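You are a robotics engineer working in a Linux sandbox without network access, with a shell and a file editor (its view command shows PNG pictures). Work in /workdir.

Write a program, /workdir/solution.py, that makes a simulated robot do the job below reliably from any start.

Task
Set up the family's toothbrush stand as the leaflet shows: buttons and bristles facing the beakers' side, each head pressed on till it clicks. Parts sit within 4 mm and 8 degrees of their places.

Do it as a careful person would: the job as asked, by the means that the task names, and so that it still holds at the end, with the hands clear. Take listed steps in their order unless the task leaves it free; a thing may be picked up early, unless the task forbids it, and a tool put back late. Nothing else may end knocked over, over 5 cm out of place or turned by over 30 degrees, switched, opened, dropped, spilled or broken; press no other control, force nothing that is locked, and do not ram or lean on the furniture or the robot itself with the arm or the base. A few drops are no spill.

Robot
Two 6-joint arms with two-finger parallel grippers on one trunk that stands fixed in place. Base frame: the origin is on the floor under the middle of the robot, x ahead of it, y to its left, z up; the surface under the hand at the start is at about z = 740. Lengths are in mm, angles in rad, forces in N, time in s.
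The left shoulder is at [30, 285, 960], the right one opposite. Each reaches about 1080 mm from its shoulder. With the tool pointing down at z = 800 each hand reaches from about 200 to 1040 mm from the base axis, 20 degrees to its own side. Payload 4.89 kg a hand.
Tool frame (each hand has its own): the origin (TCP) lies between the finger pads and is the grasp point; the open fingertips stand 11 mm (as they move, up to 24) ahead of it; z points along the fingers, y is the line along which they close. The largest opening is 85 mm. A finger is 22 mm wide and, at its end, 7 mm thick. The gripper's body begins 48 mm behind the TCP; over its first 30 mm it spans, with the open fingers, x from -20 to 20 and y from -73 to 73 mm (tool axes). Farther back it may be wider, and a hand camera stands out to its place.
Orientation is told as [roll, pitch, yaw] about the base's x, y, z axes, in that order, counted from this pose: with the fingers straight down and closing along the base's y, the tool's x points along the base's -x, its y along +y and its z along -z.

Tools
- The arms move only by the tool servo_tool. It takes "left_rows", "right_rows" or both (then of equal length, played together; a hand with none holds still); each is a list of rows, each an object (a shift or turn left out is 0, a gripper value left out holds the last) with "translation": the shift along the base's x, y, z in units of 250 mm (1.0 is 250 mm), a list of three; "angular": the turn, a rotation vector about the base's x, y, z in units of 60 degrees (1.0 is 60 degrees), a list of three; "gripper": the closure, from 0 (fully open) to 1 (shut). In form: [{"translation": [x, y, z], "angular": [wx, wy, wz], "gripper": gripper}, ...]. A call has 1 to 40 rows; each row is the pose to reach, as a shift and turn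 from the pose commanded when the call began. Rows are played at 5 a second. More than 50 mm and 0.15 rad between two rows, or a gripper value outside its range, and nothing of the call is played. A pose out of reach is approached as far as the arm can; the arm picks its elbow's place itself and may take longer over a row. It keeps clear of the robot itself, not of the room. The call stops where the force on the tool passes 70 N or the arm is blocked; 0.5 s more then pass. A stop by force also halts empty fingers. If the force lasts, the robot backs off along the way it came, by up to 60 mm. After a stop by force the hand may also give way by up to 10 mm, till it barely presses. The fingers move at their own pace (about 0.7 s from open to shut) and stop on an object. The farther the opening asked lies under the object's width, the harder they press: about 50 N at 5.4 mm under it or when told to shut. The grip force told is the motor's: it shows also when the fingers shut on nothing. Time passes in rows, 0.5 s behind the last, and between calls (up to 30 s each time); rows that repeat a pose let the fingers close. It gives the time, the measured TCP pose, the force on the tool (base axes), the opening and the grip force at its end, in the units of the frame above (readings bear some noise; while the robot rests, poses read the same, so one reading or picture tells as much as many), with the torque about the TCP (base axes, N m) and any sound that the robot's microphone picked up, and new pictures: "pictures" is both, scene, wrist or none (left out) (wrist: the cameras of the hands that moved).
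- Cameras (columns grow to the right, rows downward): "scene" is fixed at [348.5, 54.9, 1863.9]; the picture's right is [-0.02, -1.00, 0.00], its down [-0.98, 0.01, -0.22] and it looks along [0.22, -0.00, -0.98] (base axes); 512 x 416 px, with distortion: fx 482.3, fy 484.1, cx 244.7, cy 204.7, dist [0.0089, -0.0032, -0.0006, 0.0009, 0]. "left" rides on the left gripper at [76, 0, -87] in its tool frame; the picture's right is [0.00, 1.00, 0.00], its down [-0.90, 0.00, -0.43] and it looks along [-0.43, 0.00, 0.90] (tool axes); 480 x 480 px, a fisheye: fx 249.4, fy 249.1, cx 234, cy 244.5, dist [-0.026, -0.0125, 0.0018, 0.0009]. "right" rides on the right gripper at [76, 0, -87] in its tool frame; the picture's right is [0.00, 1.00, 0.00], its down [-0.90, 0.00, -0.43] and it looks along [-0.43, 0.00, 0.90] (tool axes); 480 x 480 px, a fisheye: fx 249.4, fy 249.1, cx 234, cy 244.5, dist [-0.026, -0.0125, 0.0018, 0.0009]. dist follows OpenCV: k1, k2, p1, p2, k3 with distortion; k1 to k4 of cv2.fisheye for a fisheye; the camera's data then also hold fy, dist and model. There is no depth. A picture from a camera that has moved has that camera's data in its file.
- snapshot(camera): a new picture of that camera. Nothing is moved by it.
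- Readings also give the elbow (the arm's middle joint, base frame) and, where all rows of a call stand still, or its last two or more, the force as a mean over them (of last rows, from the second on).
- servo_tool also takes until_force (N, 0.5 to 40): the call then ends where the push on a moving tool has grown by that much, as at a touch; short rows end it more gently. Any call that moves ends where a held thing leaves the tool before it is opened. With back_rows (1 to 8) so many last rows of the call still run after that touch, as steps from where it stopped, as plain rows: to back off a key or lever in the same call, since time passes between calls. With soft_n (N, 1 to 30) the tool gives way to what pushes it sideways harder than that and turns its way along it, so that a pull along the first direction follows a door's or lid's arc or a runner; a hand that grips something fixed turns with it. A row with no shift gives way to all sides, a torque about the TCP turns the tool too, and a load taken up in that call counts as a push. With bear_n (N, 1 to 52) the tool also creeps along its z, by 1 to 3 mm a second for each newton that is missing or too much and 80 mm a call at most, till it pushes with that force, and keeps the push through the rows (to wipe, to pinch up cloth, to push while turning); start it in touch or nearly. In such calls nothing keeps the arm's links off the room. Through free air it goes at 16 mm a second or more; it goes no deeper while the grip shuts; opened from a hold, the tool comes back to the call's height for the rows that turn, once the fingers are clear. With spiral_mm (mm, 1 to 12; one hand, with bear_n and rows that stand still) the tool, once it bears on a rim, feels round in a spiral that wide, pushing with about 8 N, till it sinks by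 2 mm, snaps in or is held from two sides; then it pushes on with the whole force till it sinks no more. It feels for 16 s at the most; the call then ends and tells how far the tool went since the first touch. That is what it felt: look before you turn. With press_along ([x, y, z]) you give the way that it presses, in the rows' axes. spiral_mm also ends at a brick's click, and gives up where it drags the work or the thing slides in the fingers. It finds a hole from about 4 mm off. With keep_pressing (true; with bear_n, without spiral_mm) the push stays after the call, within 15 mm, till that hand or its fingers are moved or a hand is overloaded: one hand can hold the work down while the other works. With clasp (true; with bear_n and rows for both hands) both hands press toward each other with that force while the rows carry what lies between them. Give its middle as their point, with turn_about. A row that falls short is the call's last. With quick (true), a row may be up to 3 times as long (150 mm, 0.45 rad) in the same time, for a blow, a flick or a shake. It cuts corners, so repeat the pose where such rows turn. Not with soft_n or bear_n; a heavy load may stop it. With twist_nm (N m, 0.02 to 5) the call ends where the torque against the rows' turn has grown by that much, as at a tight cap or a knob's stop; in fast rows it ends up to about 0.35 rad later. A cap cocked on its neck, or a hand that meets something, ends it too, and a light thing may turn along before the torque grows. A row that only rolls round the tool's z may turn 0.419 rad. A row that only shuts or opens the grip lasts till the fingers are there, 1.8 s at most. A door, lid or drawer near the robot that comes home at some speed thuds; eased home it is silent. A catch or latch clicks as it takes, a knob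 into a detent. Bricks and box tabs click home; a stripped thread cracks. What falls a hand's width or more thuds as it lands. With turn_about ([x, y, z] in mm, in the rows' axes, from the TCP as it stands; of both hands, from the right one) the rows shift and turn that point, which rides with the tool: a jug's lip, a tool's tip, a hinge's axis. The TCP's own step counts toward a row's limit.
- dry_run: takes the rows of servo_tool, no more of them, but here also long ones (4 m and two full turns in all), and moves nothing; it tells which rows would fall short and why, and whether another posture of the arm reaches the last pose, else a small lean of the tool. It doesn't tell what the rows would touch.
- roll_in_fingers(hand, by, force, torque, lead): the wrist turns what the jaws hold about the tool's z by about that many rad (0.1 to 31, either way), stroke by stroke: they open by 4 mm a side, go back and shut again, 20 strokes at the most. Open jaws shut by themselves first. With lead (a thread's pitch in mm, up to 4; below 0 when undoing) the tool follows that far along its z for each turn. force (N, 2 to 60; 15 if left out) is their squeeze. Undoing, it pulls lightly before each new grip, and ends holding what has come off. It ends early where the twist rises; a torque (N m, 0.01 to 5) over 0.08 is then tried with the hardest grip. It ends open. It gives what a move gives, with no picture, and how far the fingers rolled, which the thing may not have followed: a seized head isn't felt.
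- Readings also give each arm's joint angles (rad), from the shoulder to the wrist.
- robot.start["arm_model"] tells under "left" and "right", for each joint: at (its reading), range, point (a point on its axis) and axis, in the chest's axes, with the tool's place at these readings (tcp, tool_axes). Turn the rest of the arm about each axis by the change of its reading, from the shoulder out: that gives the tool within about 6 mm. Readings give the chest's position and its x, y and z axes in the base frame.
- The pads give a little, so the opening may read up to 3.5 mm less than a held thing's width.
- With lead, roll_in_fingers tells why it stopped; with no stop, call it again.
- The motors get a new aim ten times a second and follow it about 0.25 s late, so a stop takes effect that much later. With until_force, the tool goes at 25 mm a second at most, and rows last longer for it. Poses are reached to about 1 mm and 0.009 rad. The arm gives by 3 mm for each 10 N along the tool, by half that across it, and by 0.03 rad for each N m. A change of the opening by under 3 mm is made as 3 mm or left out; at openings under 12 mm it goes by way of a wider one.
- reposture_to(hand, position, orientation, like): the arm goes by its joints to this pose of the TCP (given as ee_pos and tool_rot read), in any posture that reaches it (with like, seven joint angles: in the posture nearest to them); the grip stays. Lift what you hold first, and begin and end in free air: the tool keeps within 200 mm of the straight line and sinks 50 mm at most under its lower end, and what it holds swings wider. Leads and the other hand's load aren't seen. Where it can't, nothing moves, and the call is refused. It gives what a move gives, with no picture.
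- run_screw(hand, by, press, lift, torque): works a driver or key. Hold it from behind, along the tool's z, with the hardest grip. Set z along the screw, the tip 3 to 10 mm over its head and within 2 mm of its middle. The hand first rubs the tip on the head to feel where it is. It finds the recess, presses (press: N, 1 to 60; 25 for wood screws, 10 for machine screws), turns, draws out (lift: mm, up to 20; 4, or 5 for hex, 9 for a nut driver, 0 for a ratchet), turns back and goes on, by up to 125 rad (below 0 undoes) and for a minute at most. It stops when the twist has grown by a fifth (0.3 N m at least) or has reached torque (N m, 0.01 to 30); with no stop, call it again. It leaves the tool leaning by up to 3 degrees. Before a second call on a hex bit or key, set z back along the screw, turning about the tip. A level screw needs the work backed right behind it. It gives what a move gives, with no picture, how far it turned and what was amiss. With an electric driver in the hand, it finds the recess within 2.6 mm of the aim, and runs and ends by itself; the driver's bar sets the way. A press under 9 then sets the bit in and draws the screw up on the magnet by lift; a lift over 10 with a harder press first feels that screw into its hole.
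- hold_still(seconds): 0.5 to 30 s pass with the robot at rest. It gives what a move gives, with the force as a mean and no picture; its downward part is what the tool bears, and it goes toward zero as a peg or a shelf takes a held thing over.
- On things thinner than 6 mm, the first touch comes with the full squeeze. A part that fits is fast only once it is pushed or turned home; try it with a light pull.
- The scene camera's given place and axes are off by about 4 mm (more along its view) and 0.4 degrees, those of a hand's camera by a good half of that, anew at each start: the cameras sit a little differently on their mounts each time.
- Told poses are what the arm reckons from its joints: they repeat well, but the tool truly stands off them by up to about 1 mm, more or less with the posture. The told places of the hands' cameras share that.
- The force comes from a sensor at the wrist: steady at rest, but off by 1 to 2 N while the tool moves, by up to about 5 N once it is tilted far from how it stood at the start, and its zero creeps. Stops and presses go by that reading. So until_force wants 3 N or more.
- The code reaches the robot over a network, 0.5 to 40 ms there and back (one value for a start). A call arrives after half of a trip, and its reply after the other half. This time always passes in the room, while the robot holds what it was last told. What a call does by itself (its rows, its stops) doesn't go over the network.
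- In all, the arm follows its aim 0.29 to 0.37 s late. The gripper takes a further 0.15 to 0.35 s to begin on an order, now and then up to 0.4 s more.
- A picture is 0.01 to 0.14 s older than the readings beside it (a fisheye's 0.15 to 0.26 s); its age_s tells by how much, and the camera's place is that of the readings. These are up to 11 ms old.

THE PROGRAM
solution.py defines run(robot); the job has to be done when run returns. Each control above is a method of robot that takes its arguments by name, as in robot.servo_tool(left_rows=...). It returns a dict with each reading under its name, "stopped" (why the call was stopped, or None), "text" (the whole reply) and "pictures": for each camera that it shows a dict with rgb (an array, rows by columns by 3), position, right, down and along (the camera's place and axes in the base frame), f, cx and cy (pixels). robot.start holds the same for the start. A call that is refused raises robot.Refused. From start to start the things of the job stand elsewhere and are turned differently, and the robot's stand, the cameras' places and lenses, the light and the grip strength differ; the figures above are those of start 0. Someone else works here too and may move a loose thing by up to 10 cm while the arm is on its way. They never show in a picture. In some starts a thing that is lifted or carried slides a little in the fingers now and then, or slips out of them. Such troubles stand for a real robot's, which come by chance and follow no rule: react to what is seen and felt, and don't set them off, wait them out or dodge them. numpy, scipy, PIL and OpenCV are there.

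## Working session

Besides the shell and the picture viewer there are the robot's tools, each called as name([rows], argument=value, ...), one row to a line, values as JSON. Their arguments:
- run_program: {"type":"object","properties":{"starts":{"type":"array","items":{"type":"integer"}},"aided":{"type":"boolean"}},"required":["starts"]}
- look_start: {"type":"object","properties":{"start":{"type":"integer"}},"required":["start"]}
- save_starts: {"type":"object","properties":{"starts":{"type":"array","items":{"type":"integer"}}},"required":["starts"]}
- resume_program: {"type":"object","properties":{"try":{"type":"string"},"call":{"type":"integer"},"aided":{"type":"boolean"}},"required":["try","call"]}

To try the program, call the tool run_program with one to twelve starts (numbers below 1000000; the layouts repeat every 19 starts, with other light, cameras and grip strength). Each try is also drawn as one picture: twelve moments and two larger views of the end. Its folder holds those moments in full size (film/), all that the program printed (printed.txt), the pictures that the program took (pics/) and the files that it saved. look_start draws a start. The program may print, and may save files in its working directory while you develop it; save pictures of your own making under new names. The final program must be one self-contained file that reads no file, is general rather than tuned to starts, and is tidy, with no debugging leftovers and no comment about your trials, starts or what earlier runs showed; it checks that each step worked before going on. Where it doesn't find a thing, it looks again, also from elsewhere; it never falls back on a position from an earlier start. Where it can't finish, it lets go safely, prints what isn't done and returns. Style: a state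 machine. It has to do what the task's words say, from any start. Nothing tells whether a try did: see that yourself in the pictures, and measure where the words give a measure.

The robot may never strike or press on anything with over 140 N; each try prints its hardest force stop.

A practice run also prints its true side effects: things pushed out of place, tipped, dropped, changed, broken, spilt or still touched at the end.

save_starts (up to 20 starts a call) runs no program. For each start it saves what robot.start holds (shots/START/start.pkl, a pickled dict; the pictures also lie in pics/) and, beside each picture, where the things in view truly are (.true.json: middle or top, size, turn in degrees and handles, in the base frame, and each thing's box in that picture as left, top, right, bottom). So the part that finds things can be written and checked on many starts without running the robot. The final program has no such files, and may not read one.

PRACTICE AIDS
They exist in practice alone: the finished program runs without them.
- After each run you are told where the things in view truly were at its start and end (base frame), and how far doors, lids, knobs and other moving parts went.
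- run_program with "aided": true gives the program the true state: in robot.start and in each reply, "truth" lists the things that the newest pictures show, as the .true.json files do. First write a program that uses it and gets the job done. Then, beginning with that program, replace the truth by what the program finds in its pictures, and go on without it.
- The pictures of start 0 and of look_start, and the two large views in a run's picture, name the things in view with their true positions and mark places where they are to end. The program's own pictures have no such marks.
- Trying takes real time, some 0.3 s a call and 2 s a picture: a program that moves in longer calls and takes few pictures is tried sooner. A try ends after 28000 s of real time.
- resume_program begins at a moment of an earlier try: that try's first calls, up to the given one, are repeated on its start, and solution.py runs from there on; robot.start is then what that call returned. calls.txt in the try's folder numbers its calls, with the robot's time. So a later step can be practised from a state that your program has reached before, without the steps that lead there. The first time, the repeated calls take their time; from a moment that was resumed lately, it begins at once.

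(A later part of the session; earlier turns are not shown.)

```bash
cd /workdir && cat src/planning.py src/motion.py
```

```text
# ---------------------------------------------------------------- reach and clearance

SHOULDER = np.array([60.0, 420.0, 960.0])
UPPER_ARM, FOREARM, WRIST_ASIDE, WRIST_AHEAD, WRIST_TO_TCP = 425.0, 392.0, 134.0, 100.0, 242.0
MAX_STRETCH, MAX_ROLL, MAX_HEIGHT = 804.0, 2.95, 1080.0


def tool_down(x, y, z, yaw=0.0):
    return pose(x, y, z, yaw) @ DOWN


class Posture:
    """How an arm stands for each of a stack of tool poses."""

    def __init__(self, side, tools):
        base = SHOULDER * [1, side, 1]
        along, back = tools[:, :3, 2], -tools[:, :3, 0]
        wrist = tools[:, :3, 3] - WRIST_TO_TCP * along
        span = wrist - base
        self.radius = norm(span[:, :2])
        self.pan = np.arctan2(span[:, 1], span[:, 0]) + side * np.arcsin(np.minimum(1, WRIST_ASIDE / self.radius))
        self.outward = np.c_[np.cos(self.pan), np.sin(self.pan), np.zeros(len(tools))]
        left = np.cross(UP, self.outward)
        ahead = unit(np.cross(along, left))
        middle = wrist - WRIST_AHEAD * ahead
        root = middle + side * WRIST_ASIDE * left
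        self.stretch = norm(root - base)
        self.roll = np.arctan2(-np.sum(np.cross(ahead, back) * along, 1), np.sum(ahead * back, 1))
        bend = (UPPER_ARM ** 2 + self.stretch ** 2 - FOREARM ** 2) / (2 * UPPER_ARM * self.stretch)
        rise = np.arcsin((root - base)[:, 2] / self.stretch) + np.arccos(np.clip(bend, -1, 1))
        elbow = base + UPPER_ARM * (np.cos(rise)[:, None] * self.outward + np.sin(rise)[:, None] * UP)
        self.centres = np.stack([middle, middle - 20 * ahead, (middle + root) / 2]
                                + list(np.linspace(root, elbow, 7)), 1)
        self.radii = np.array([50, 48, 48, 60, 48, 46, 46, 48, 55, 70.0])

    @property
    def reachable(self):
        return (self.stretch <= MAX_STRETCH) & (np.abs(self.roll) <= MAX_ROLL) & (self.radius > 230)


@functools.cache
def hand_balls(gap):
    """The hand with its camera as balls in the tool frame: x, y, z, radius."""
    balls = [(x, side * (gap / 2 + y), fingertip(gap), 0) for x in (-11, 11) for y in (0, 7.5) for side in (1, -1)]
    for a, b, thick, wide in hand_bars(gap):
        for y, z in np.linspace(a, b, int(norm(np.subtract(b, a)) / (1.6 * thick)) + 2):
            balls += [(x, y, z, thick) for x in np.linspace(thick - wide, wide - thick, 2 + int(wide > 2 * thick))]
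    balls += [(0, y, -98, 32) for y in (-12, 12)] + [(0, 0, z, 41) for z in (-125, -155, -185)]
    balls += [(0, 0, z, 50) for z in (-225, -260)] + [(48, 0, -104, 14), (62, 0, -100, 14)]
    balls += [(80 + x, y, -96 + z, 12) for x, y, z in itertools.product((-7, 7), repeat=3)]
    balls += [(-44, y, z, 15) for y in (-10, 10) for z in (-90, -106)]
    return np.array(balls, float)


def load_balls(thing, held):
    """A held thing as points in the tool frame."""
    rings = [np.linspace(a, b, 4)[:, ::4] for _, piece in thing.pieces for a, b in zip(piece, piece[1:])]
    points = apply(held, np.concatenate(rings).reshape(-1, 3))
    return np.c_[points, np.ones(len(points))]


def distance(tools, balls, blocks):
    return (block_distance(blocks, apply(tools, balls[:, :3])) - balls[:, 3]).min(-1)


def clearance(side, tools, balls, blocks):
    """For each tool pose, the room left between the arm with these balls and the blocks or the table."""
    arm = Posture(side, tools)
    over_table = (apply(tools, balls[:, :3])[..., 2] - balls[:, 3] - TABLE).min(-1)
    return np.min([distance(tools, balls, blocks), (block_distance(blocks, arm.centres) - arm.radii).min(-1),
                   (arm.centres[..., 2] - arm.radii - TABLE).min(-1), 12 * over_table], 0)


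def arm_blocks(side, tool):
    arm = Posture(side, tool[None])
    return ([block(r, r, -r, r, r, pose(*c)) for c, r in zip(arm.centres[0], arm.radii)]
            + [block(78, 76, -310, 25, 30, tool @ pose(x=20))])


# ---------------------------------------------------------------- paths

def coordinates(tool):
    """A tool pose as x, y, z, the turn about the upright, and the lean as a rotation vector."""
    upright = tool @ DOWN
    lean = unit(np.cross(UP, upright[:3, 2])) * tilt_of(upright)
    return np.r_[tool[:3, 3], yaw_of(upright), lean[:2]]


def through(corners):
    """Tool poses in small steps through these coordinates, and the leg that each lies on."""
    legs = []
    for a, b in zip(corners, corners[1:]):
        count = int(max(norm(b[:3] - a[:3]) / 7, norm(b[3:] - a[3:]) / 0.04)) + 1
        legs.append(np.linspace(a, b, count + 1)[1:])
    steps = np.vstack(legs)
    tools = np.tile(np.eye(4), (len(steps), 1, 1))
    turns = Rotation.from_rotvec(np.c_[steps[:, 4:], np.zeros(len(steps))]) * Rotation.from_rotvec(steps[:, 3:4] * UP)
    tools[:, :3, :3], tools[:, :3, 3] = turns.as_matrix() @ DOWN[:3, :3], steps[:, :3]
    return tools, np.repeat(np.arange(len(legs)), [len(leg) for leg in legs])


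def within_reach(side, tools, limit=MAX_STRETCH):
    """The poses, each drawn towards the shoulder as far as the arm needs."""
    tools = tools.copy()
    for _ in range(5):
        arm = Posture(side, tools)
        tools[:, :3, 3] -= arm.outward * np.maximum(arm.stretch - limit, 0)[:, None]
    return tools


def route(side, start, goal, balls, blocks, lowest=0.0):
    """A path up, across and down with the room left at each step; None where there is no free one."""
    ends = Posture(side, np.array([start, goal]))
    first, last = coordinates(start), coordinates(goal)
    winding = np.diff(ends.roll + ends.pan)[0]
    last[3] = first[3] + winding + wrap(last[3] - first[3] - winding)
    lowest = min(max(lowest, first[2], last[2]), MAX_HEIGHT)
    best = (5.0, None)
    for detour in (False, True):
        for height in np.linspace(lowest, MAX_HEIGHT, int((MAX_HEIGHT - lowest) / 30) + 2):
            up, over = first.copy(), last.copy()
            up[2] = over[2] = height
            nearer = [np.r_[min(c[0], 600), c[1:]] for c in (up, over)] if detour else []
            tools, legs = through([first, up, *nearer, over, last])
            tools = within_reach(side, tools, max(MAX_STRETCH, *ends.stretch) + 0.5)
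            arm = Posture(side, tools)
            if np.abs(np.unwrap(arm.roll)).max() > 3.08 or arm.radius.min() < 200:
                continue
            room = clearance(side, tools, balls, blocks)
            across = room[(legs > 0) & (legs < legs[-1])].min()
            if room.min() > min(3.0, room[0] - 1, room[-1] - 1) and across > best[0]:
                best = across, (tools, room)
                if across > 24:
                    return best[1]
    return best[1]


def split_at_descent(path):
    """The path as its way up and across, and its way down."""
    tools, room = path
    top = np.flatnonzero(tools[:, 2, 3] > tools[:, 2, 3].max() - 0.5)[-1]
    return (tools[:top + 1], room[:top + 1]), (tools[top:], room[top:])


# ---------------------------------------------------------------- grips

@dataclass(frozen=True)
class Grip:
    turns: tuple        # of the tool about the part's axis, in degrees; at 90 the camera faces the front
    height: float       # of the spot on the part's axis that the pads close on
    depth: float        # how far the fingertips reach past that spot
    width: float
    squeeze: float      # how far under the width the fingers are sent
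    cost: float = 0.0
    corner: float = 0.0  # a leaning hand takes the part this much nearer to the pads' lower corner

    @property
    def opening(self):
        return min(self.width + 15, FULL_GAP)

    @property
    def release(self):
        return self.width + 6

    def grasp(self, yaw, tilt):
        """The tool's pose in the part's frame."""
        return (pose(z=self.height, yaw=yaw) @ turn(y=-tilt) @ DOWN
                @ pose(x=-self.corner * np.sign(tilt), z=self.depth - fingertip(self.width)))


ALL_ROUND = tuple(range(0, 360, 15))
ACROSS, LENGTHWISE = (90, 270), (0, 180)
TILTS = np.array([0, 10, -10, 20, -20, 30, -30, 40, -40, 50, -50, 60, -60, 90, -90]) * DEG
GRIPS = {
    HANDLE: [Grip((90,), 100, 7, 28, 8), Grip((270,), 100, 7, 28, 8, 0.5), Grip(LENGTHWISE, 108, 7, 23.5, 8, 8)],
    RING: [Grip(ALL_ROUND, 5.5, 3.5, 16.3, 3.8, corner=7.5)],
    HEAD: [Grip((90,), 62, 15, 14, 9), Grip((270,), 62, 15, 14, 9, 0.5), Grip(ALL_ROUND, 17, 9, 13.3, 9, 4)],
    COVER: [Grip(ACROSS, 18, 10, 21.2, 3.7), Grip(LENGTHWISE, 18, 10, 24, 3.7, 0.5)],
    HOOD: [Grip(LENGTHWISE, 64, 14, 40, 3.2), Grip(ACROSS, 64, 14, 74, 3.2, 2)],
    BEAKER: [Grip(ALL_ROUND, 76, 18, 53, 3.5)],
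    TUBE: [Grip(LENGTHWISE, 92, 16, 21, 5.3), Grip(ACROSS, 92, 16, 44, 7, 2)],
}


@dataclass
class Plan:
    cost: float
    side: int
    thing: Thing
    grip: Grip
    grasp: np.ndarray   # the tool in the part's frame
    spin: float         # the part's turn about its axis at the goal, where that makes no difference

    @property
    def key(self):
        return self.side, self.thing, self.grip, round(self.grasp[2, 0], 1)


def between_pads(thing, held, plan):
    """The thing's pose in the tool frame once the closing pads have centred it and squared it up."""
    spot = apply(held, UP * plan.grip.height)
    squared = inverse(plan.grasp)
    x, _, z = spot - apply(squared, UP * plan.grip.height)
    return pose(x, 0, z) @ squared


def pose_cost(side, tools, lift, gap, blocks, touching):
    """How awkward each pose is to work at and to leave straight up; infinite where it can't be done."""
    raised = np.array([shifted(tools, UP * height) for height in (0, lift / 2, lift)])
    arms = [Posture(side, level) for level in raised[::2]]
    lean = np.arccos(np.clip(-tools[:, 2, 2], -1, 1))
    possible = arms[0].reachable & arms[1].reachable & (lean < 62 * DEG)
    cost = np.full(len(tools), np.inf)
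    if possible.any():
        poses, balls = raised[:, possible].reshape(-1, 4, 4), hand_balls(gap)
        room = clearance(side, poses, balls, blocks).reshape(3, -1).min(0)
        fits = distance(poses, balls, touching).reshape(3, -1).min(0) > 0.3
        cost[possible] = np.where(fits & (room > 1.5), 6 * ramp(room, 14, 1.5) ** 2, np.inf)
    return (cost + lean / (20 * DEG) + (lean / (45 * DEG)) ** 4 + 0.7 * ramp(arms[1].stretch, 785, MAX_STRETCH)
            + ramp(np.abs(arms[0].roll), 2.6, MAX_ROLL))


def spins(shape):
    """The turns about a part's axis that leave it the same."""
    return np.arange(0, 360, 360 / shape.symmetry if shape.symmetry else 15) * DEG


def grip_costs(side, thing, T, lift, opened, blocks, touching):
    """For each grip, a table of the costs of its turns (rows) and tilts (columns) on the thing at T."""
    tables = []
    for grip in GRIPS[thing.shape]:
        tools = np.array([T @ grip.grasp(yaw * DEG, tilt) for yaw in grip.turns for tilt in TILTS])
        cost = pose_cost(side, tools, lift, grip.opening if opened else grip.release, blocks, touching + thing.blocks(T))
        cost[np.abs(tools[:, 2, 1]) > 0.2] = np.inf
        tables.append(cost.reshape(len(grip.turns), -1) + 0.3 * (TILTS < 0))
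    return tables


def pair_up(side, thing, picks, places, turned):
    """The plans that a pick and a place allow together; turned is the turn from the one to the other."""
    plans = []
    period = 360 / thing.shape.symmetry if thing.shape.symmetry else 15
    for grip, pick, place in zip(GRIPS[thing.shape], picks, places):
        spin = np.subtract.outer(grip.turns, grip.turns).T
        cost = np.where((spin % period == 0)[..., None], pick[:, None] + place[None], np.inf)
        cost += grip.cost + 0.15 * np.abs(wrap(turned + spin * DEG))[..., None]
        for t, tilt in enumerate(TILTS):
            for index in np.argsort(cost[..., t], axis=None)[:3]:
                a, b = divmod(index, len(grip.turns))
                if np.isfinite(cost[a, b, t]):
                    plans.append(Plan(cost[a, b, t], side, thing, grip, grip.grasp(grip.turns[a] * DEG, tilt),
                                      spin[a, b] * DEG))
    return plans
# ---------------------------------------------------------------- the hands

class Trouble(Exception):
    """Something did not go as it should; the job looks at it afresh."""


class Hand:
    """One arm with its gripper and camera. It keeps the pose that it last commanded, as rows count from there."""

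    def __init__(self, robot, name):
        self.robot, self.name = robot, name
        self.side = 1 if name == "left" else -1
        self.mount = CAMERA_MOUNT
        self.calibrated = False
        self.load = None            # the thing in the fingers
        self.held = None            # its pose in the tool frame
        self.heard = ""
        self._read(robot.start)
        self.aim = self.pose

    def _read(self, reply):
        self.pose = pose(*reply[self.name + "_ee_pos"])
        self.pose[:3, :3] = Rotation.from_euler("xyz", reply[self.name + "_tool_rot"]).as_matrix() @ DOWN[:3, :3]
        self.gap = reply[self.name + "_finger_gap"]
        self.squeeze = reply[self.name + "_grip_force"]
        self.force = np.array(reply[self.name + "_contact_force"])
        self.heard += " ".join(line for line in reply.get("text", "").splitlines() if line.startswith("heard"))
        self.picture = reply.get("pictures", {}).get(self.name)

    def play(self, poses, gap=None, look=False, **options):
        """Plays the poses as rows. Returns why the arm stopped short, or None."""
        poses = list(poses) + [poses[-1]] * (2 if look else 1)
        while poses:
            batch, poses = poses[:40], poses[40:]
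            rows = [{"translation": ((T[:3, 3] - self.aim[:3, 3]) / 250).tolist(),
                     "angular": (Rotation.from_matrix(T[:3, :3] @ self.aim[:3, :3].T).as_rotvec() / (60 * DEG)).tolist()}
                    for T in batch]
            if gap is not None:
                rows[0]["gripper"] = float(np.clip(1 - gap / FULL_GAP, 0, 1))
            pictures = "wrist" if look and not poses else "none"
            reply = self.robot.servo_tool(**{self.name + "_rows": rows}, pictures=pictures, **options)
            self._read(reply)
            self.aim = self.pose if reply["stopped"] else batch[-1]
            if reply["stopped"]:
                return reply["stopped"]
        return None

    def line(self, goal, step):
        """Poses from the commanded one straight to the goal, at most step mm apart."""
        shift = goal[:3, 3] - self.aim[:3, 3]
        spin = Rotation.from_matrix(goal[:3, :3] @ self.aim[:3, :3].T).as_rotvec()
        count = int(max(norm(shift) / step, norm(spin) / min(0.14, 0.012 * step))) + 1
        return [pose(*self.aim[:3, 3] + shift * k) @ turn(*spin * k) @ pose(*-self.aim[:3, 3]) @ self.aim
                for k in np.linspace(0, 1, count + 1)[1:]]

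    def move(self, goal, step=12.0, **options):
        self._run(self.line(goal, step), **options)

    def touch(self, goal, force, step):
        """Goes straight towards the goal till something pushes back; tells whether it did."""
        start, way = self.aim, unit((goal - self.aim)[:3, 3])
        stopped = self.play(self.line(goal, step), until_force=force)
        if stopped and "as was asked" not in stopped:
            raise Trouble(f"the {self.name} arm {stopped}")
        if stopped:
            self.aim = shifted(start, way * (way @ (self.pose - start)[:3, 3]))
        return bool(stopped)

    def trim(self, view):
        """Makes up for half of what the hand falls short of its commanded pose; the rest comes and goes by itself."""
        log("  trim", brief(inverse(self.aim) @ view.tool))  # dbg
        short = inverse(self.aim) @ view.tool
        self.aim = self.aim @ pose(*short[:3, 3] / 2) @ turn(*Rotation.from_matrix(short[:3, :3]).as_rotvec() / 2)

    def rise(self, height, **options):
        goal = shifted(self.aim, UP * np.clip(MAX_HEIGHT - self.aim[2, 3], 0, height))
        self.move(within_reach(self.side, goal[None], MAX_STRETCH + 4)[0], 8, **options)

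    def follow(self, tools, room, **options):
        """Follows a path, the more slowly the less room there is."""
        pace = np.clip(8 + minimum_filter1d(room, 9), 12, 46)
        rows = [self.aim]
        for T, following, step in zip(tools, tools[1:], pace):
            spin = Rotation.from_matrix(following[:3, :3] @ rows[-1][:3, :3].T).magnitude()
            if norm(following[:3, 3] - rows[-1][:3, 3]) > step or spin > 0.14:
                rows.append(T)
        self._run(rows[1:] + [tools[-1]], **options)

    def _run(self, poses, **options):
        stopped = self.play(poses, **options)
        if stopped:
            raise Trouble(f"the {self.name} arm {stopped}")

    def set_gap(self, gap, look=False):
        self._run([self.aim], gap=gap, look=look)

    def view(self):
        picture = self.picture or self.robot.snapshot(camera=self.name)["pictures"][self.name]
        self.picture = None
        return View(picture, self)

    @property
    def is_holding(self):
        return self.squeeze > 4 and self.gap > 6

    @property
    def balls(self):
        own = hand_balls(round(self.gap))
        return own if self.load is None else np.vstack([own, load_balls(self.load, self.held)])
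```

```bash
cd /workdir && cat src/job.py
```

```text
# ---------------------------------------------------------------- the leaflet's steps

@dataclass(eq=False)
class Step:
    name: str
    shape: Shape
    colour: str
    onto: object            # the stand, the step whose part carries this one, or None for the table
    seat: np.ndarray        # the part's pose on that
    entry: float            # how high over its seat the part first meets it
    clicks: bool = False
    over: float = 0.0       # how high over its seat it passes what it is to cover
    thing: Thing = None     # the part, once the step is done
    stray: Thing = None     # a part that was brought here and doesn't sit right

    @property
    def base(self):
        return self.onto.thing if isinstance(self.onto, Step) else self.onto

    @property
    def goal(self):
        return self.seat if self.base is None else self.base.pose @ self.seat

    @property
    def hover(self):
        return max(self.entry, self.over) + 6


def set_down(thing, T):
    return Step(f"setting the {thing.name} down", thing.shape, thing.colour, None, T, 0.0)


def leaflet_steps(stand):
    handles = [Step(f"{colour} handle", HANDLE, colour, stand, pose(x, y, HOLE_FLOOR), STAND_TOP - HOLE_FLOOR)
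               for colour, (x, y) in SOCKETS.items()]
    rings = [Step(f"{h.colour} ring", RING, h.colour, h, pose(z=HANDLE_SHOULDER), HANDLE_LENGTH - HANDLE_SHOULDER)
             for h in handles]
    home = HANDLE_SHOULDER + RING_HEIGHT
    heads = [Step(f"head on the {h.name}", HEAD, None, h, pose(z=home), HANDLE_LENGTH - home, True) for h in handles]
    covers = [Step(f"cover on the {h.onto.name}", COVER, None, h, pose(0, -5.3, HEAD_LENGTH + 3 - COVER_HEIGHT),
                   COVER_HEIGHT - 3) for h in heads]
    spares = [Step(f"spare head {k}", HEAD, None, stand, pose(x, y, PEG_FOOT), PEG_TOP - PEG_FOOT, True)
              for k, (x, y) in enumerate(PEGS, 1)]
    hood = Step("hood", HOOD, None, stand, pose(*RECESS, RECESS_FLOOR), STAND_TOP - RECESS_FLOOR,
                over=PEG_FOOT + HEAD_LENGTH - RECESS_FLOOR)
    beakers = [Step(f"{colour} beaker", BEAKER, colour, stand, pose(x, y, HOLE_FLOOR), STAND_TOP - HOLE_FLOOR)
               for colour, (x, y) in BEAKER_HOLES.items()]
    tube = Step("tube", TUBE, None, stand, pose(*TUBE_HOLE, HOLE_FLOOR), STAND_TOP - HOLE_FLOOR)
    return handles + rings + heads + covers + spares + [hood] + beakers + [tube]


# ---------------------------------------------------------------- what stands where

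TRAVEL_HEIGHT = 1010.0
PARK = {1: tool_down(330, 450, MAX_HEIGHT), -1: tool_down(330, -340, MAX_HEIGHT)}


def free_lift(thing, T, tool):
    """How far the open hand has to rise till its fingertips are over the thing."""
    top = max(apply(frame, [0, 0, z * size[2]])[2] for frame, size in thing.blocks(T) for z in (-1, 1))
    return max(top, apply(T, thing.shape.corners)[:, 2].max()) + 10 - apply(tool, [[-11, 0, 24], [11, 0, 24]])[:, 2].min()


class Scene:
    """The things of the job as the cameras last showed them, and the ways of moving them."""

    def __init__(self):
        self.room = None
        self.failed = collections.Counter()
        self.stand, self.rack = Thing("stand", STAND), Thing("rack", RACK)
        self.steps = leaflet_steps(self.stand)
        order = (HEAD, HANDLE, BEAKER, TUBE, HOOD, COVER, RING)
        names = dict(zip(order, ("head", "handle", "beaker", "tube", "hood", "cover", "ring")))
        self.parts = [Thing(f"{step.colour or ''} {names[step.shape]}".strip(), step.shape, step.colour)
                      for step in sorted(self.steps, key=lambda step: order.index(step.shape))]

    @property
    def known(self):
        return [thing for thing in [self.stand, self.rack] + self.parts if thing.found]

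    @property
    def open_steps(self):
        return [step for step in self.steps if step.thing is None]

    def blocks(self, *left_out):
        fixed = self.room.blocks if self.room else []
        return fixed + [b for thing in self.known if thing not in left_out for b in thing.blocks()]

    def obstacles(self, side, other_tool, *left_out):
        return self.blocks(*left_out) + (self.room.walls if self.room else []) + arm_blocks(-side, other_tool)

    def is_gone(self, thing, views):
        """Whether the views show the thing's place well, and no such thing there."""
        (score,), (amount,) = support(thing, [thing.pose], views, self.blocks(thing))
        return amount > 0.6 and score < 0.12

    def forget(self, thing):
        thing.put(None)
        for step in self.steps:
            if thing in (step.thing, step.stray):
                step.thing = step.stray = None
        for part in self.parts:
            if part.base is thing:
                self.forget(part)

    def find_stand(self, views):
        self.room = self.room or Room(views)
        self._find_base(self.stand, views)

    def _find_base(self, thing, views):
        if thing.found:
            result = fit(thing, thing.pose, views, self.blocks(thing), reach=4)
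            if result.share > 0.4:
                return thing.put(result.pose)
        earlier = thing.pose if thing.found else None
        thing.put(None)
        self._search(thing, views, [np.eye(4)])
        if thing.found and thing is self.rack and earlier is not None and thing.pose[:3, 0] @ earlier[:3, 0] < 0:
            thing.put(thing.pose @ pose(yaw=np.pi))

    def _search(self, thing, views, rests):
        blocks = self.blocks(thing)
        best = search(thing, views, blocks, lambda spots: self.room.on_table(spots) & (block_distance(blocks, spots) > 3), rests)
        if best:
            thing.put(best[0].pose)

    def _search_rack(self, head, views):
        blocks = self.blocks(self.rack)
        for x in RACK_PEGS:
            T = self.rack.pose @ pose(x, 0, RACK_TOP)
            if block_distance(blocks, apply(T, [[0, 0, 15]]))[0] > 0:
                result = fit(head, face_forward(head, T, views, blocks), views, blocks, (1.5, 1.5, 1e-3, 1e-5, 1e-5, 0.1), 3)
                if support(head, [result.pose], views, blocks)[0][0] > 0.22:
                    return head.put(result.pose, self.rack)

    def update(self, views, carried=None):
        """Checks each thing against the views, and looks for those that are not where they were."""
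        first = not self.room.leaflet.found
        self._find_base(self.stand, views)
        if first and self.stand.found:
            self.room.find_leaflet(views, self.stand.blocks())
        self._find_base(self.rack, views)
        if not self.stand.found:
            return
        for part in self.parts:
            if part.found and self.is_gone(part, views):
                log("gone", part.name)  # dbg
                self.forget(part)
            elif part.found and part.base is None:
                result = fit(part, part.pose, views, self.blocks(part), reach=4)
                part.put(result.pose if result.share > 0.35 else None)
        missing = [part for part in self.parts if not part.found and part is not carried]
        for part in missing:
            if part.shape is HEAD and self.rack.found:
                self._search_rack(part, views)
            if not part.found:
                self._search(part, views, [np.eye(4)] + ([] if first else part.shape.rests))
            if not first:  # dbg
                log("sought", part.name, part.found and part.pose[:3].round(2).tolist())  # dbg
        if first:
            self.room.find_clutter(views, self.blocks())

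    def moved(self, view, target):
        """A thing near the target that the view doesn't show in its place, or None."""
        for thing in self.known:
            if thing.base is None and norm((thing.pose - target.pose)[:2, 3]) < 250:
                blocks = self.blocks(thing)
                (score,), (amount,) = support(thing, [thing.pose], [view], blocks)
                result = fit(thing, thing.pose, [view], blocks, reach=4)  # dbg
                if amount > 0.3 and (score < 0.25 or result.share < 0.5):  # dbg
                    log("  weak", thing.name, round(score, 2), round(amount, 2), round(result.share, 2), result.count)  # dbg
                if amount > 0.6 and score < 0.1:
                    return thing
        return None

    def refine(self, thing, view, gain=0.0):
        """Measures a thing, and what it stands in, afresh from a close view. Tells whether it was made out."""
        based = thing.base is not None and self.refine(thing.base, view, gain)
        start = frame = thing.pose
        if thing is self.stand:
            start = frame = pose(*start[:2, 3], TABLE, yaw_of(start))
            spread, gain = (3, 3, 1, 1e-4, 1e-4, 0.02), -1
        elif thing.base is None:
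            spread, frame = (3, 3, 1e-3, 1e-5, 1e-5, 0.15), pose(*apply(start, thing.shape.middle))
        elif thing.base is self.rack:
            spread = (0.7, 0.7, 1e-3, 1e-5, 1e-5, 0.15)
        elif thing.base is self.stand:
            spread = (0.3, 0.3, 0.02, 0.008, 0.008, 0.01)
        else:
            spread = (0.8, 0.8, 0.02, 0.003, 0.003, 0.04)
        result = refit(thing, start, view, self.blocks(thing), spread, frame, gain)
        keep(view, thing, start, result.pose, self)  # dbg
        if result.good:
            thing.put(result.pose, thing.base)
        return based or result.share > 0.35 and result.count >= 12

    def candidates(self, step):
        if step.stray:
            return [step.stray]
        used = [s.thing or s.stray for s in self.steps]
        return [p for p in self.parts if p.found and p.shape is step.shape and p.colour == step.colour and p not in used]

    def _costs(self, side, thing, T, base, opened, lift):
        """The grips' costs for the thing at T on that base."""
        touching = [t for t in self.known if t is not thing and base is not None
                    and (t is base or t is base.base or t.base is base) and t.shape in (HANDLE, RING, HEAD)
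                    and base.shape not in (STAND, RACK)]
        grip = GRIPS[thing.shape][0]
        lift = max(lift, free_lift(thing, T, T @ grip.grasp(0, 0)) if T[2, 2] > 0.9 else 40)
        return grip_costs(side, thing, T, lift, opened and base is not self.stand,
                          self.obstacles(side, PARK[-side], thing, *touching), [b for t in touching for b in t.blocks()])

    def _has_routes(self, step, plan):
        """Whether there is a free way to the part, from there to its goal, and away again."""
        side, thing, grip = plan.side, plan.thing, plan.grip
        seated = step.goal @ pose(yaw=plan.spin)
        pick, place = thing.pose @ plan.grasp, seated @ plan.grasp
        others = self.obstacles(side, PARK[-side], thing)
        loaded = np.vstack([hand_balls(round(grip.width)), load_balls(thing, inverse(plan.grasp))])
        for T, tool, gap in ((thing.pose, pick, grip.opening), (seated, place, grip.release)):
            clear = shifted(tool, UP * free_lift(thing, T, tool))
            if not route(side, PARK[side], clear, hand_balls(round(gap)), others + thing.blocks(T), TRAVEL_HEIGHT):
                return False
        return bool(route(side, shifted(pick, UP * self.lift_off(thing)), shifted(place, UP * step.hover), loaded, others))

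    def lift_off(self, thing):
        """How far a thing has to rise to be free of what it stands in."""
        if thing.base in (None, self.rack):
            return 30.0
        return max(step.hover for step in self.steps if step.shape is thing.shape) + 4

    def _first_workable(self, step, plans):
        ranked = sorted(plans, key=lambda plan: plan.cost + 2 * self.failed[plan.key])
        return next((plan for plan in ranked[:30] if self._has_routes(step, plan)), None)

    def plan(self, step):
        """The best way of doing the step with one grip, or None."""
        plans = []
        for side in (1, -1):
            places = None
            for thing in self.candidates(step):
                places = places or self._costs(side, thing, step.goal, step.base, False, step.hover)
                picks = self._costs(side, thing, thing.pose, thing.base, True, self.lift_off(thing))
                plans += pair_up(side, thing, picks, places, yaw_of(step.goal) - yaw_of(thing.pose))
        return self._first_workable(step, plans)

    def free_spots(self, thing, count):
        """Spots on the table with room round them, within easy reach of both hands."""
        spots = CELLS[::5, ::5].reshape(-1, 3)
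        spots = spots[self.room.on_table(spots, 70)]
        room = block_distance(self.blocks(thing), spots + UP * 10)
        merit = np.minimum(room, 90) - 0.15 * norm(spots - [620, 0, TABLE])
        chosen = []
        for spot in spots[np.argsort(-np.where(room > 45, merit, -np.inf))[:np.sum(room > 45)]]:
            if len(chosen) < count and all(norm(spot - other) > 120 for other in chosen):
                chosen.append(spot)
        return chosen

    def relay(self, step):
        """A step that first sets the part down where it is handier: (cost of both moves, that step, its plan)."""
        sides = (1, -1)
        options = []
        for thing in self.candidates(step)[:2]:
            picks = {side: self._costs(side, thing, thing.pose, thing.base, True, self.lift_off(thing)) for side in sides}
            places = {side: self._costs(side, thing, step.goal, step.base, False, step.hover) for side in sides}
            for rests in ([np.eye(4)], thing.shape.rests):
                yaws = np.arange(0, 360, 45) * DEG if thing.shape.symmetry or rests is thing.shape.rests else [0]
                for spot, yaw, rest in itertools.product(self.free_spots(thing, 2), yaws, rests):
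                    T = pose(*spot, yaw) @ rest
                    between = {side: self._costs(side, thing, T, None, True, 30) for side in sides}
                    first, second = ([plan for side in sides for plan in pair_up(side, thing, a[side], b[side], 0.0)]
                                     for a, b in ((picks, between), (between, places)))
                    if first and second:
                        options.append((min(p.cost for p in first) + min(p.cost for p in second), set_down(thing, T), first))
                if options:
                    break
        for cost, stop, plans in sorted(options, key=lambda option: option[0])[:5]:
            plan = self._first_workable(stop, plans)
            if plan:
                return cost, stop, plan
        return np.inf, None, None

    def choose(self, step):
        """The next move towards doing the step: (step, plan), directly or by way of the table."""
        plan = self.plan(step)
        if plan is None or plan.cost > 8:
            cost, stop, first = self.relay(step)
            if cost + 2 < (plan.cost if plan else np.inf):
                return stop, first
        return step, plan

    def best_spin(self, side, step, thing, held, gap):
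        """For a thing in the hand: the turn at the step's goal that suits the arm best, or None."""
        turns = spins(thing.shape)
        tools = np.array([step.goal @ pose(yaw=spin) @ inverse(held) for spin in turns])
        stack = [t for t in self.known if step.base not in (None, self.stand) and norm((t.pose - step.goal)[:2, 3]) < 12]
        cost = pose_cost(side, tools, step.hover, gap, self.obstacles(side, PARK[-side], *stack), [])
        return turns[cost.argmin()] if np.isfinite(cost.min()) else None
```

```bash
cd /workdir && cat src/machine.py; cat dbg.py build.py lg.sh kv.py
```

```text
# ---------------------------------------------------------------- the state machine

class State(Enum):
    SURVEY = auto()         # look the whole table over and find every thing
    CHOOSE = auto()         # take the next open step, with a hand and a grip for it
    APPROACH = auto()       # bring the open hand over the part and see that all is still in place
    GRASP = auto()
    CARRY = auto()
    ALIGN = auto()          # look at the part and its place together, and bring the one over the other
    INSERT = auto()
    SETTLE = auto()
    RELEASE = auto()
    CLICK = auto()
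    VERIFY = auto()
    RECOVER = auto()        # get the hand clear after any trouble
    FINISH = auto()
    DONE = auto()


SURVEY_SPOTS = {1: [(520, 440), (740, 440), (740, 150), (520, 130)],
                -1: [(520, -50), (740, -110), (740, -300), (520, -300)]}
SURVEY_VARIANTS = [(0, 0, 0), (0, -50, 70), (-30, 50, -70), (-60, 0, 150)]      # shift in x and y, turn in degrees
CALIBRATION_TURNS = {1: (-90, 70), -1: (-60, 100)}
SIGHT = 42.0                # from this high over its place a held part doesn't hide it
CLICK_FORCE = 58.0
MAX_TRIES, MAX_TROUBLES = 6, 8
# the sideways offsets at which a part is offered to its place, with a fresh look before each list
FEELING = [[(0, 0)]] * 2 + [[(0, 0), *outline(1.3, 1.3, count=6)], [(0, 0)], [(0, 0), *outline(2.5, 2.5, count=10)]]
# ways in which a part may have slid in the fingers, or may sit askew: shifts and turns
SLIDES = [(0, 0, z, 0, 0, 0) for z in (-12, -6, 6)] + [(0, 0, 0, 0, a, 0) for a in (-0.2, -0.1, 0.1, 0.2)]
ASKEW = [(0, 0, 4, a, b, 0) for a, b in outline(0.1, 0.1, count=4)]


def is_astray(thing, off):
    """Whether a part that is this far off its seat has to be set again."""
    turned = abs(yaw_of(off)) if thing.shape.symmetry else 0
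    rise = tilt_of(off) * thing.shape.corners[:, 0].max()
    return norm(apply(off, thing.shape.middle) - thing.shape.middle) > 5 or turned > 7 * DEG or rise > 1.8


class Job:
    """One method for each state; each returns the state that follows."""

    def __init__(self, robot):
        self.hands = {hand.side: hand for hand in (Hand(robot, "left"), Hand(robot, "right"))}
        self.scene = Scene()
        self.hand = self.step = self.plan = None
        self.tries = collections.Counter()
        self.searches = 0           # surveys since the last step was done
        self.troubles = 0
        self.misses = 0             # times that the held part missed its place
        self.mishaps = 0            # troubles with the held part
        self.aside = np.zeros(3)    # what those misses taught about where its place is
        self.inspected = False

    # ------------------------------------------------------------ moving about

    def way(self, hand, goal, lowest=TRAVEL_HEIGHT):
        blocks = self.scene.obstacles(hand.side, self.hands[-hand.side].aim, hand.load)
        return route(hand.side, hand.aim, goal, hand.balls, blocks, lowest)

    def travel(self, hand, goal, lowest=TRAVEL_HEIGHT, **options):
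        path = self.way(hand, goal, lowest)
        if path is None:
            raise Trouble(f"the {hand.name} hand finds no free way")
        hand.follow(*path, **options)

    def park(self, hand):
        if norm((hand.aim - PARK[hand.side])[:3, 3]) > 10:
            self.travel(hand, PARK[hand.side], MAX_HEIGHT)

    def look_from(self, hand, tools):
        """Views from those of the poses that the hand can get to, with the other hand out of the way."""
        self.park(self.hands[-hand.side])
        views = []
        for tool in tools:
            path = self.way(hand, within_reach(hand.side, tool[None])[0])
            if path:
                hand.follow(*path, look=True, gap=None if hand.load else FULL_GAP)
                views.append(hand.view().without(hand.load, hand.held))
        return views

    # ------------------------------------------------------------ the states

    def survey(self):
        scene = self.scene
        dx, dy, yaw = SURVEY_VARIANTS[self.searches % len(SURVEY_VARIANTS)]
        self.searches += 1
        hands = sorted(self.hands.values(), key=lambda hand: -hand.aim[0, 3])
        hands = [hand for hand in hands if hand.load is None or hand.calibrated]
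        views = [hand.view() for hand in hands if hand.picture and not scene.room]
        for hand in hands:
            views += self.look_from(hand, [tool_down(x + dx, y + dy, MAX_HEIGHT, yaw * DEG) for x, y in SURVEY_SPOTS[hand.side]])
        scene.find_stand(views)
        if not scene.stand.found:
            return State.SURVEY if self.searches <= len(SURVEY_VARIANTS) else State.RECOVER
        for hand in hands[::-1]:
            if not hand.calibrated:
                self.calibrate(hand, [view for view in views if view.hand is hand])
        load = self.hand and self.hand.load
        scene.update(views, load)
        log("found", [(t.name, t.pose[:3, 3].round(1).tolist(), round(yaw_of(t.pose) / DEG)) for t in scene.known])  # dbg
        return State.CARRY if load else State.CHOOSE

    def calibrate(self, hand, views):
        stand = self.scene.stand
        x, y = stand.pose[:2, 3]
        views += self.look_from(hand, [tool_down(min(x, 740), y, 1030, yaw * DEG) for yaw in CALIBRATION_TURNS[hand.side]])
        result = calibrate(hand, stand, views, self.scene.blocks(stand))
        log("calibrated", hand.name, round(result.share, 2), result.pose[:2, 3], (inverse(CAMERA_MOUNT) @ hand.mount)[:3, 3])  # dbg
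        if not result.good:
            hand.mount = CAMERA_MOUNT
            raise Trouble(f"the {hand.name} camera doesn't show the stand clearly")
        hand.calibrated = True
        stand.put(result.pose)

    def choose(self):
        scene = self.scene
        for step in scene.open_steps:
            if step.base is None or self.tries[step] >= MAX_TRIES:
                continue
            self.step, self.plan = scene.choose(step)
            if self.plan:
                self.tries[step] += 1
                self.hand, self.inspected = self.hands[self.plan.side], False
                log("==", self.step.name, self.hand.name, self.plan.grip.turns[0], round(self.plan.cost, 1), round(tilt_of(self.plan.grasp @ DOWN) / DEG))  # dbg
                return State.APPROACH
            if self.searches <= len(SURVEY_VARIANTS):
                return State.SURVEY
            self.tries[step] = MAX_TRIES
        if self.inspected:
            return State.FINISH
        self.inspected = True
        return State.SURVEY

    def approach(self):
        hand, plan, thing = self.hand, self.plan, self.plan.thing
        self.park(self.hands[-hand.side])
        pick = thing.pose @ plan.grasp
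        path = self.way(hand, shifted(pick, UP * free_lift(thing, thing.pose, pick)))
        if path is None:
            raise Trouble(f"there is no free way to the {thing.name}")
        across, down = split_at_descent(path)
        hand.follow(*across)
        hand.set_gap(plan.grip.release if thing.base is self.scene.stand else plan.grip.opening, look=True)
        self.check_round(thing, hand.view())
        hand.follow(*down, look=True)
        view = hand.view()
        self.check_round(thing, view)
        if not self.scene.refine(thing, view):
            raise Trouble(f"the {thing.name} can't be made out")
        hand.trim(view)
        return State.GRASP

    def check_round(self, target, view):
        moved = self.scene.moved(view, target)
        if moved:
            raise Trouble(f"the {moved.name} is not where it was")

    def grasp(self):
        hand, plan, thing, grip = self.hand, self.plan, self.plan.thing, self.plan.grip
        pick = thing.pose @ plan.grasp
        hand.move(shifted(pick, UP * (hand.aim - pick)[2, 3]), 6)
        if hand.touch(pick, 6, 5) and (hand.aim - pick)[2, 3] > 2:
            raise Trouble(f"the fingers meet something on their way down to the {thing.name}")
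        for tighter in (0, 1.3, 2.6):
            hand.set_gap(grip.width - grip.squeeze - tighter, look=True)
            log("grip", round(hand.gap, 1), hand.squeeze, hand.force)  # dbg
            if hand.squeeze > 9:
                break
            hand.set_gap(grip.release)
        if not hand.is_holding or hand.gap > grip.width + 2:
            raise Trouble(f"the fingers don't hold the {thing.name} as they should")
        view = hand.view()
        hand.load, hand.held = thing, between_pads(thing, inverse(view.tool) @ thing.pose, plan)
        self.locate_load(view, (2, 0.5, 0.02, 0.002, 0.002, 0.02), -1)
        lift = self.scene.lift_off(thing)
        self.scene.forget(thing)
        self.misses = self.mishaps = 0
        self.aside = np.zeros(3)
        hand.heard = ""
        hand.move(shifted(hand.aim, UP * lift), 6)
        return State.CARRY

    def locate_load(self, view, spread=(0.7, 0.1, 2.5, 0.002, 0.03, 0.005), gain=0.08):
        """Measures how the thing sits in the fingers; spread is its leeway along the pads, across them and upward."""
        hand = self.hand
        self.check_load()
        T = view.tool @ hand.held
        across = hand.held[1, :3]
        frame = T @ pose(z=self.plan.grip.height, yaw=np.arctan2(-across[0], across[1]))
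        result = refit(hand.load, T, view, self.scene.blocks(hand.load), spread, frame, gain, SLIDES if gain > 0 else ())
        keep(view, hand.load, T, result.pose, self.scene)  # dbg
        hand.held = inverse(view.tool) @ result.pose

    def check_load(self):
        if not self.hand.is_holding:
            raise Trouble(f"the {self.hand.load.name} has slipped out of the fingers")

    @property
    def seated(self):
        """Where the part is to end."""
        return self.step.goal @ pose(yaw=self.plan.spin)

    def over_seat(self, height, aside=0.0):
        """The tool's pose that has the part at this height over its seat."""
        return shifted(self.seated @ pose(z=height) @ inverse(self.hand.held), self.aside + aside)

    @property
    def height(self):
        return (self.hand.pose - self.over_seat(0))[2, 3]

    def carry(self):
        hand, step = self.hand, self.step
        self.park(self.hands[-hand.side])
        self.check_load()
        goal = within_reach(hand.side, self.over_seat(max(step.hover + 4, step.entry + SIGHT))[None])[0]
        path = self.way(hand, goal, 0)
        if path is None:
            raise Trouble(f"there is no free way for the {hand.load.name}")
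        hand.follow(*path, look=True)
        return State.ALIGN

    def align(self):
        hand, step = self.hand, self.step
        for look in range(4):
            view = hand.view()
            self.locate_load(view)
            if step.base and not self.scene.refine(step.base, view.without(hand.load, hand.held), 0.12 if look else 0):
                raise Trouble(f"the {step.base.name} is not where it was")
            hand.trim(view)
            miss = inverse(shifted(self.seated, self.aside)) @ view.tool @ hand.held
            log("  miss", brief(miss))  # dbg
            if look and norm(miss[:2, 3]) < 1 and tilt_of(miss) < 1.2 * DEG and miss[2, 3] > step.entry + 2:
                break
            hand.move(self.over_seat(max(step.entry + 5, miss[2, 3] - 12)), 5)
            hand.move(self.over_seat(step.entry + 5), 8, look=True)
        return State.INSERT

    def insert(self):
        hand, step = self.hand, self.step
        for offset in FEELING[self.misses]:
            aside = self.seated[:3, :2] @ offset
            hand.move(self.over_seat(step.entry + 3, aside), 4)
            hand.touch(self.over_seat(-3, aside), 4, 2.5)
            self.check_load()
            log("  insert", np.round(offset, 1), round(self.height, 1), "of", step.entry, hand.force)  # dbg
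            if self.height < step.entry - 3.5:
                return State.SETTLE
            hand.move(self.over_seat(step.entry + 3, aside), 4)
        return self.after_miss()

    def after_miss(self):
        self.misses += 1
        if self.misses == len(FEELING):
            self.misses = 0
            raise Trouble(f"the {self.hand.load.name} doesn't go into its place")
        self.hand.rise(self.step.entry + SIGHT - self.height, look=True)
        return State.ALIGN

    def push(self, limit, is_home):
        """Pushes down in small steps, giving way to the side, till the part is home or the force is reached."""
        hand = self.hand
        for _ in range(25):
            if is_home() or hand.force[2] > limit:
                break
            down = np.clip(0.4 * (limit - hand.force[2]) + 1, 2, 4)
            hand.move(shifted(hand.aim, [*np.clip(0.1 * hand.force[:2], -0.6, 0.6), -down]), 2.5)
            log("  push", hand.pose[:3, 3], hand.force, hand.heard)  # dbg
        for _ in range(4):
            if hand.force[2] > 4:
                hand.move(shifted(hand.aim, UP * 0.5 * hand.force[2]), 5)

    def settle(self):
        """Sees the part all the way down; a head goes as far as its catch."""
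        hand, step = self.hand, self.step
        if step.clicks:
            self.push(15, lambda: self.height < 9)
            return State.RELEASE
        self.push(7, lambda: self.height < 3.5)
        hand.move(hand.aim, look=True)
        view = hand.view()
        self.locate_load(view, (0.7, 0.1, 1, 0.002, 0.06, 0.005), 0.15)
        lean = (view.tool @ hand.held - self.seated)[:3, 2] * [1, 1, 0]
        log("  settle", round(self.height, 1), lean / DEG)  # dbg
        if norm(lean) * hand.load.shape.corners[:, 0].max() > 1.5:
            self.aside += 1.2 * unit(lean)
            return self.after_miss()
        return self.after_miss() if self.height > 5 else State.RELEASE

    def release(self):
        hand, thing = self.hand, self.hand.load
        thing.put(hand.pose @ hand.held, self.step.base)
        self.step.stray, hand.load = thing, None
        hand.set_gap(self.plan.grip.release)
        hand.rise(free_lift(thing, thing.pose, hand.aim), look=True)
        return State.CLICK if self.step.clicks else State.VERIFY

    def click(self):
        """Presses the head home with the shut fingertips."""
        hand, head = self.hand, self.plan.thing
        for _ in range(3):
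            if "snap" in hand.heard:
                return State.VERIFY
            self.scene.refine(head, hand.view(), 0.1)
            lean = hand.aim[2, 0]
            tip = [-10.5 * np.sign(lean) * (abs(lean) > 0.07), 0, fingertip(0)]
            onto = shifted(hand.aim, apply(head.pose, UP * HEAD_LENGTH) - apply(hand.aim, tip))
            hand.move(shifted(onto, UP * 8), 6, gap=0)
            hand.set_gap(0)
            if hand.touch(shifted(onto, -UP * 12), 4, 2.5):
                log("  click from", (hand.pose - onto)[:3, 3])  # dbg
                self.push(CLICK_FORCE, lambda: "snap" in hand.heard or (hand.pose - onto)[2, 3] < -self.step.entry)
            hand.move(shifted(onto, UP * 12), 6)
            hand.set_gap(self.plan.grip.release, look=True)
        if "snap" not in hand.heard:
            self.tries[self.step] = MAX_TRIES
            raise Trouble(f"the {self.step.name} doesn't click")
        return State.VERIFY

    def verify(self):
        step, thing = self.step, self.plan.thing
        view, blocks = self.hand.view(), self.scene.blocks(thing)
        frame = self.seated @ pose(*thing.shape.middle)
        result = refit(thing, self.seated, view, blocks, (1, 1, 1, 0.03, 0.03, 0.1), frame, 0.25, ASKEW)
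        keep(view, thing, self.seated, result.pose, self.scene)  # dbg
        off = inverse(self.seated) @ result.pose
        log("  verify", brief(off), support(thing, [result.pose], [view], blocks), self.hand.heard)  # dbg
        thing.put(result.pose, step.base)
        if result.share < 0.3 and self.scene.is_gone(thing, [view]):
            self.scene.forget(thing)
            raise Trouble(f"the {thing.name} has not stayed in its place")
        if not step.clicks and result.share > 0.7 and is_astray(thing, off):
            print(f"The {thing.name} doesn't sit right.")
            return State.CHOOSE
        thing.put(self.seated, step.base)
        step.thing, step.stray = thing, None
        self.searches = 0
        return State.CHOOSE

    def recover(self):
        self.troubles += 1
        if self.troubles > MAX_TROUBLES:
            return State.FINISH
        hand = self.hand
        if hand:
            self.scene.failed[self.plan.key] += 1
            if not hand.is_holding:
                hand.load = None
            elif hand.load is None:
                hand.set_gap(hand.gap + 8)
            hand.rise(60)
            if hand.load:
                self.mishaps += 1
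                if self.mishaps > 2:
                    self.put_down(hand)
        return State.SURVEY

    def put_down(self, hand):
        """Sets what the hand holds on a free spot of the table, or else where the hand is, and lets go."""
        corners = apply(hand.aim @ hand.held, hand.load.shape.corners)
        foot = np.r_[corners[:, :2].mean(0), corners[:, 2].min()]
        for spot in self.scene.free_spots(hand.load, 6):
            goal = shifted(hand.aim, spot + UP * 20 - foot)
            path = Posture(hand.side, goal[None]).reachable[0] and self.way(hand, goal)
            if path:
                hand.follow(*path)
                foot = spot + UP * 20
                break
        hand.touch(shifted(hand.aim, UP * (TABLE - 15 - foot[2])), 4, 5)
        hand.load = None
        hand.set_gap(hand.gap + 10)
        hand.rise(100)

    def finish(self):
        undone = [step.name for step in self.scene.open_steps]
        print("Not done: " + ", ".join(undone) if undone else "The toothbrush stand is set up.")
        for hand in sorted(self.hands.values(), key=lambda hand: hand is not self.hand):
            if hand.load and hand.is_holding:
                self.put_down(hand)
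            self.park(hand)
        return State.DONE


def run(robot):
    job = Job(robot)
    state = State.SURVEY
    while state is not State.DONE:
        try:
            state = getattr(job, state.name.lower())()
        except (Trouble, robot.Refused) as trouble:
            print(f"{state.name.capitalize()}: {trouble}")
            state = State.DONE if state is State.FINISH else State.RECOVER
import pickle, time as _time
_N = [0, 0.0]
_KEPT = []
np.set_printoptions(precision=1, suppress=True, linewidth=250)
_LOG = open("log.txt", "w")
_print = print
def log(*a):
    _print(f"[{_N[0]}]", *a, file=_LOG, flush=True)
def print(*a):
    log("PRINT", *a)
    _print(f"[{_N[0]}]", *a)
def brief(T):
    return " ".join(f"{v:.1f}" for v in T[:3, 3]) + " / " + " ".join(f"{v:.1f}" for v in Rotation.from_matrix(T[:3, :3]).as_rotvec() / DEG)
_SH = dict(STAND=STAND, RACK=RACK, HANDLE=HANDLE, RING=RING, HEAD=HEAD, COVER=COVER, HOOD=HOOD, BEAKER=BEAKER, TUBE=TUBE)
def _shape(t):
    return next((k for k, v in _SH.items() if v is t.shape), None)
def keep(view, thing, before, after, scene):
    h = view.hand
    _KEPT.append(dict(call=_N[0], eye=(view.tool @ CAMERA_MOUNT)[:3, 3], hand=h.name, gap=h.gap, mount=h.mount, name=thing.name, shape=_shape(thing), colour=thing.colour,
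                      before=before, after=after, load=h.load and (_shape(h.load), h.load.colour, h.held), own=thing is h.load,
                      things=[(t.name, _shape(t), t.colour, t.pose, t is thing) for t in scene.known], room=scene.room.blocks))
class _Counted:
    def __init__(s, r):
        s.r, s.start, s.Refused = r, r.start, r.Refused
    def __getattr__(s, k):
        def f(**kw):
            _N[0] += 1
            o = getattr(s.r, k)(**kw)
            _N[1] = o.get("t", _N[1])
            for l in o["text"].splitlines():
                if not l.startswith(("left", "right", "chest", "t:", "pic", "heard: snap")) and "as was asked" not in l and "pics/" not in l:
                    log("TEXT", l[:300])
            return o
        return f
_run = run
def run(robot):
    try:
        _run(_Counted(robot))
    finally:
        log("t", _N[1], "cpu", round(_time.process_time()))
        pickle.dump(_KEPT, open("kept.pkl", "wb"))
"""build.py [final]: concatenate src into solution.py; without 'final' the debug lines stay in"""
import sys,re
final='final' in sys.argv
parts=[open(f'/workdir/src/{m}.py').read().strip('\n') for m in ('geometry','vision','planning','motion','job','machine')]
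s='\n\n\n'.join(parts)+'\n'
if final:
    s=''.join(l for l in s.splitlines(True) if not l.rstrip().endswith('# dbg'))
else:
    s+='\n\n'+open('/workdir/dbg.py').read()
open('/workdir/solution.py','w').write(s)
compile(s,'solution.py','exec');print(len(s.splitlines()),'lines')
#!/bin/bash
# lg.sh run from to [grep-v pattern]
awk -v a=$2 -v b=$3 '{n=substr($1,2,length($1)-2)+0; if(n>=a&&n<=b) print}' runs/$1/log.txt | grep -vE "found \[|trim|${4:-zzzz}" | cut -c1-150
"""kv.py run call[:name] ... : overlays of kept fits"""
from dev import *
SH=dict(STAND=STAND,RACK=RACK,HANDLE=HANDLE,RING=RING,HEAD=HEAD,COVER=COVER,HOOD=HOOD,BEAKER=BEAKER,TUBE=TUBE)
def brief(T): return " ".join(f"{v:.1f}" for v in T[:3,3])+" / "+" ".join(f"{v:.1f}" for v in Rotation.from_matrix(T[:3,:3]).as_rotvec()/DEG)
def kept(run): return pickle.load(open(f'runs/{run}/kept.pkl','rb'))
def rec(run,k):
    h=FakeHand();h.mount=k['mount'];h.name=k['hand']
    fs=sorted(glob.glob(f"runs/{run}/pics/*_{k['hand']}.png"),key=lambda f:int(os.path.basename(f).split('_')[0]))
    num=lambda f:int(os.path.basename(f).split('_')[0])
    fs=[f for f in fs if k['call']<=num(f)<=k['call']*1.35+10]
    if 'eye' in k: f=min(fs,key=lambda f:norm(np.array(json.load(open(f[:-3]+'json'))['position'])-k['eye'])+1e-5*num(f))
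    else:
        t=Thing('',SH[k['shape']],k['colour'])
        def sc(f):
            _,_,o,ok=measure_edges(t,k['after'],view(f,h,k['gap']),[],1.5);return (ok/(1+(o/.4)**2)).sum()
        f=max([f for f in fs if abs(num(f)-k["call"]*1.13)<14],key=sc)
    v=view(f,h,k['gap']);h.load=None
    if k['load']:
        h.load=Thing('load',SH[k['load'][0]],k['load'][1]);h.held=k['load'][2]
        if not k['own']: raw=v.raw;v=v.without(h.load,h.held)
    t=Thing(k['name'],SH[k['shape']],k['colour'])
    blocks=list(k['room'])+[b for n,s,c,T,me in k['things'] if not me for b in Thing(n,SH[s],c,T).blocks()]
    return v,t,blocks
OFF=0
if __name__=='__main__':
    run=sys.argv[1];K=kept(run);ims=[];size=int(os.environ.get('SZ',70));s=int(os.environ.get('S',3))
    for a in sys.argv[2:]:
        c,_,n=a.partition(':')
        ks=[k for k in K if k['call']==int(c) and n in k['name']]
        v,t,b=rec(run,ks[0]);mid=apply(ks[0]['after'],t.shape.middle)
        im=overlay(v,[],s,mid,size=size) if os.environ.get('RAW') else None
        if im is not None: ims.append(im)
        im=overlay(v,[(t,ks[0]['after'])],s,mid,b,1.5,size);cv2.putText(im,a,(4,14),0,.5,(255,255,255));ims.append(im)
    mont(ims,int(os.environ.get('C',3)),'v/a.png')
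```

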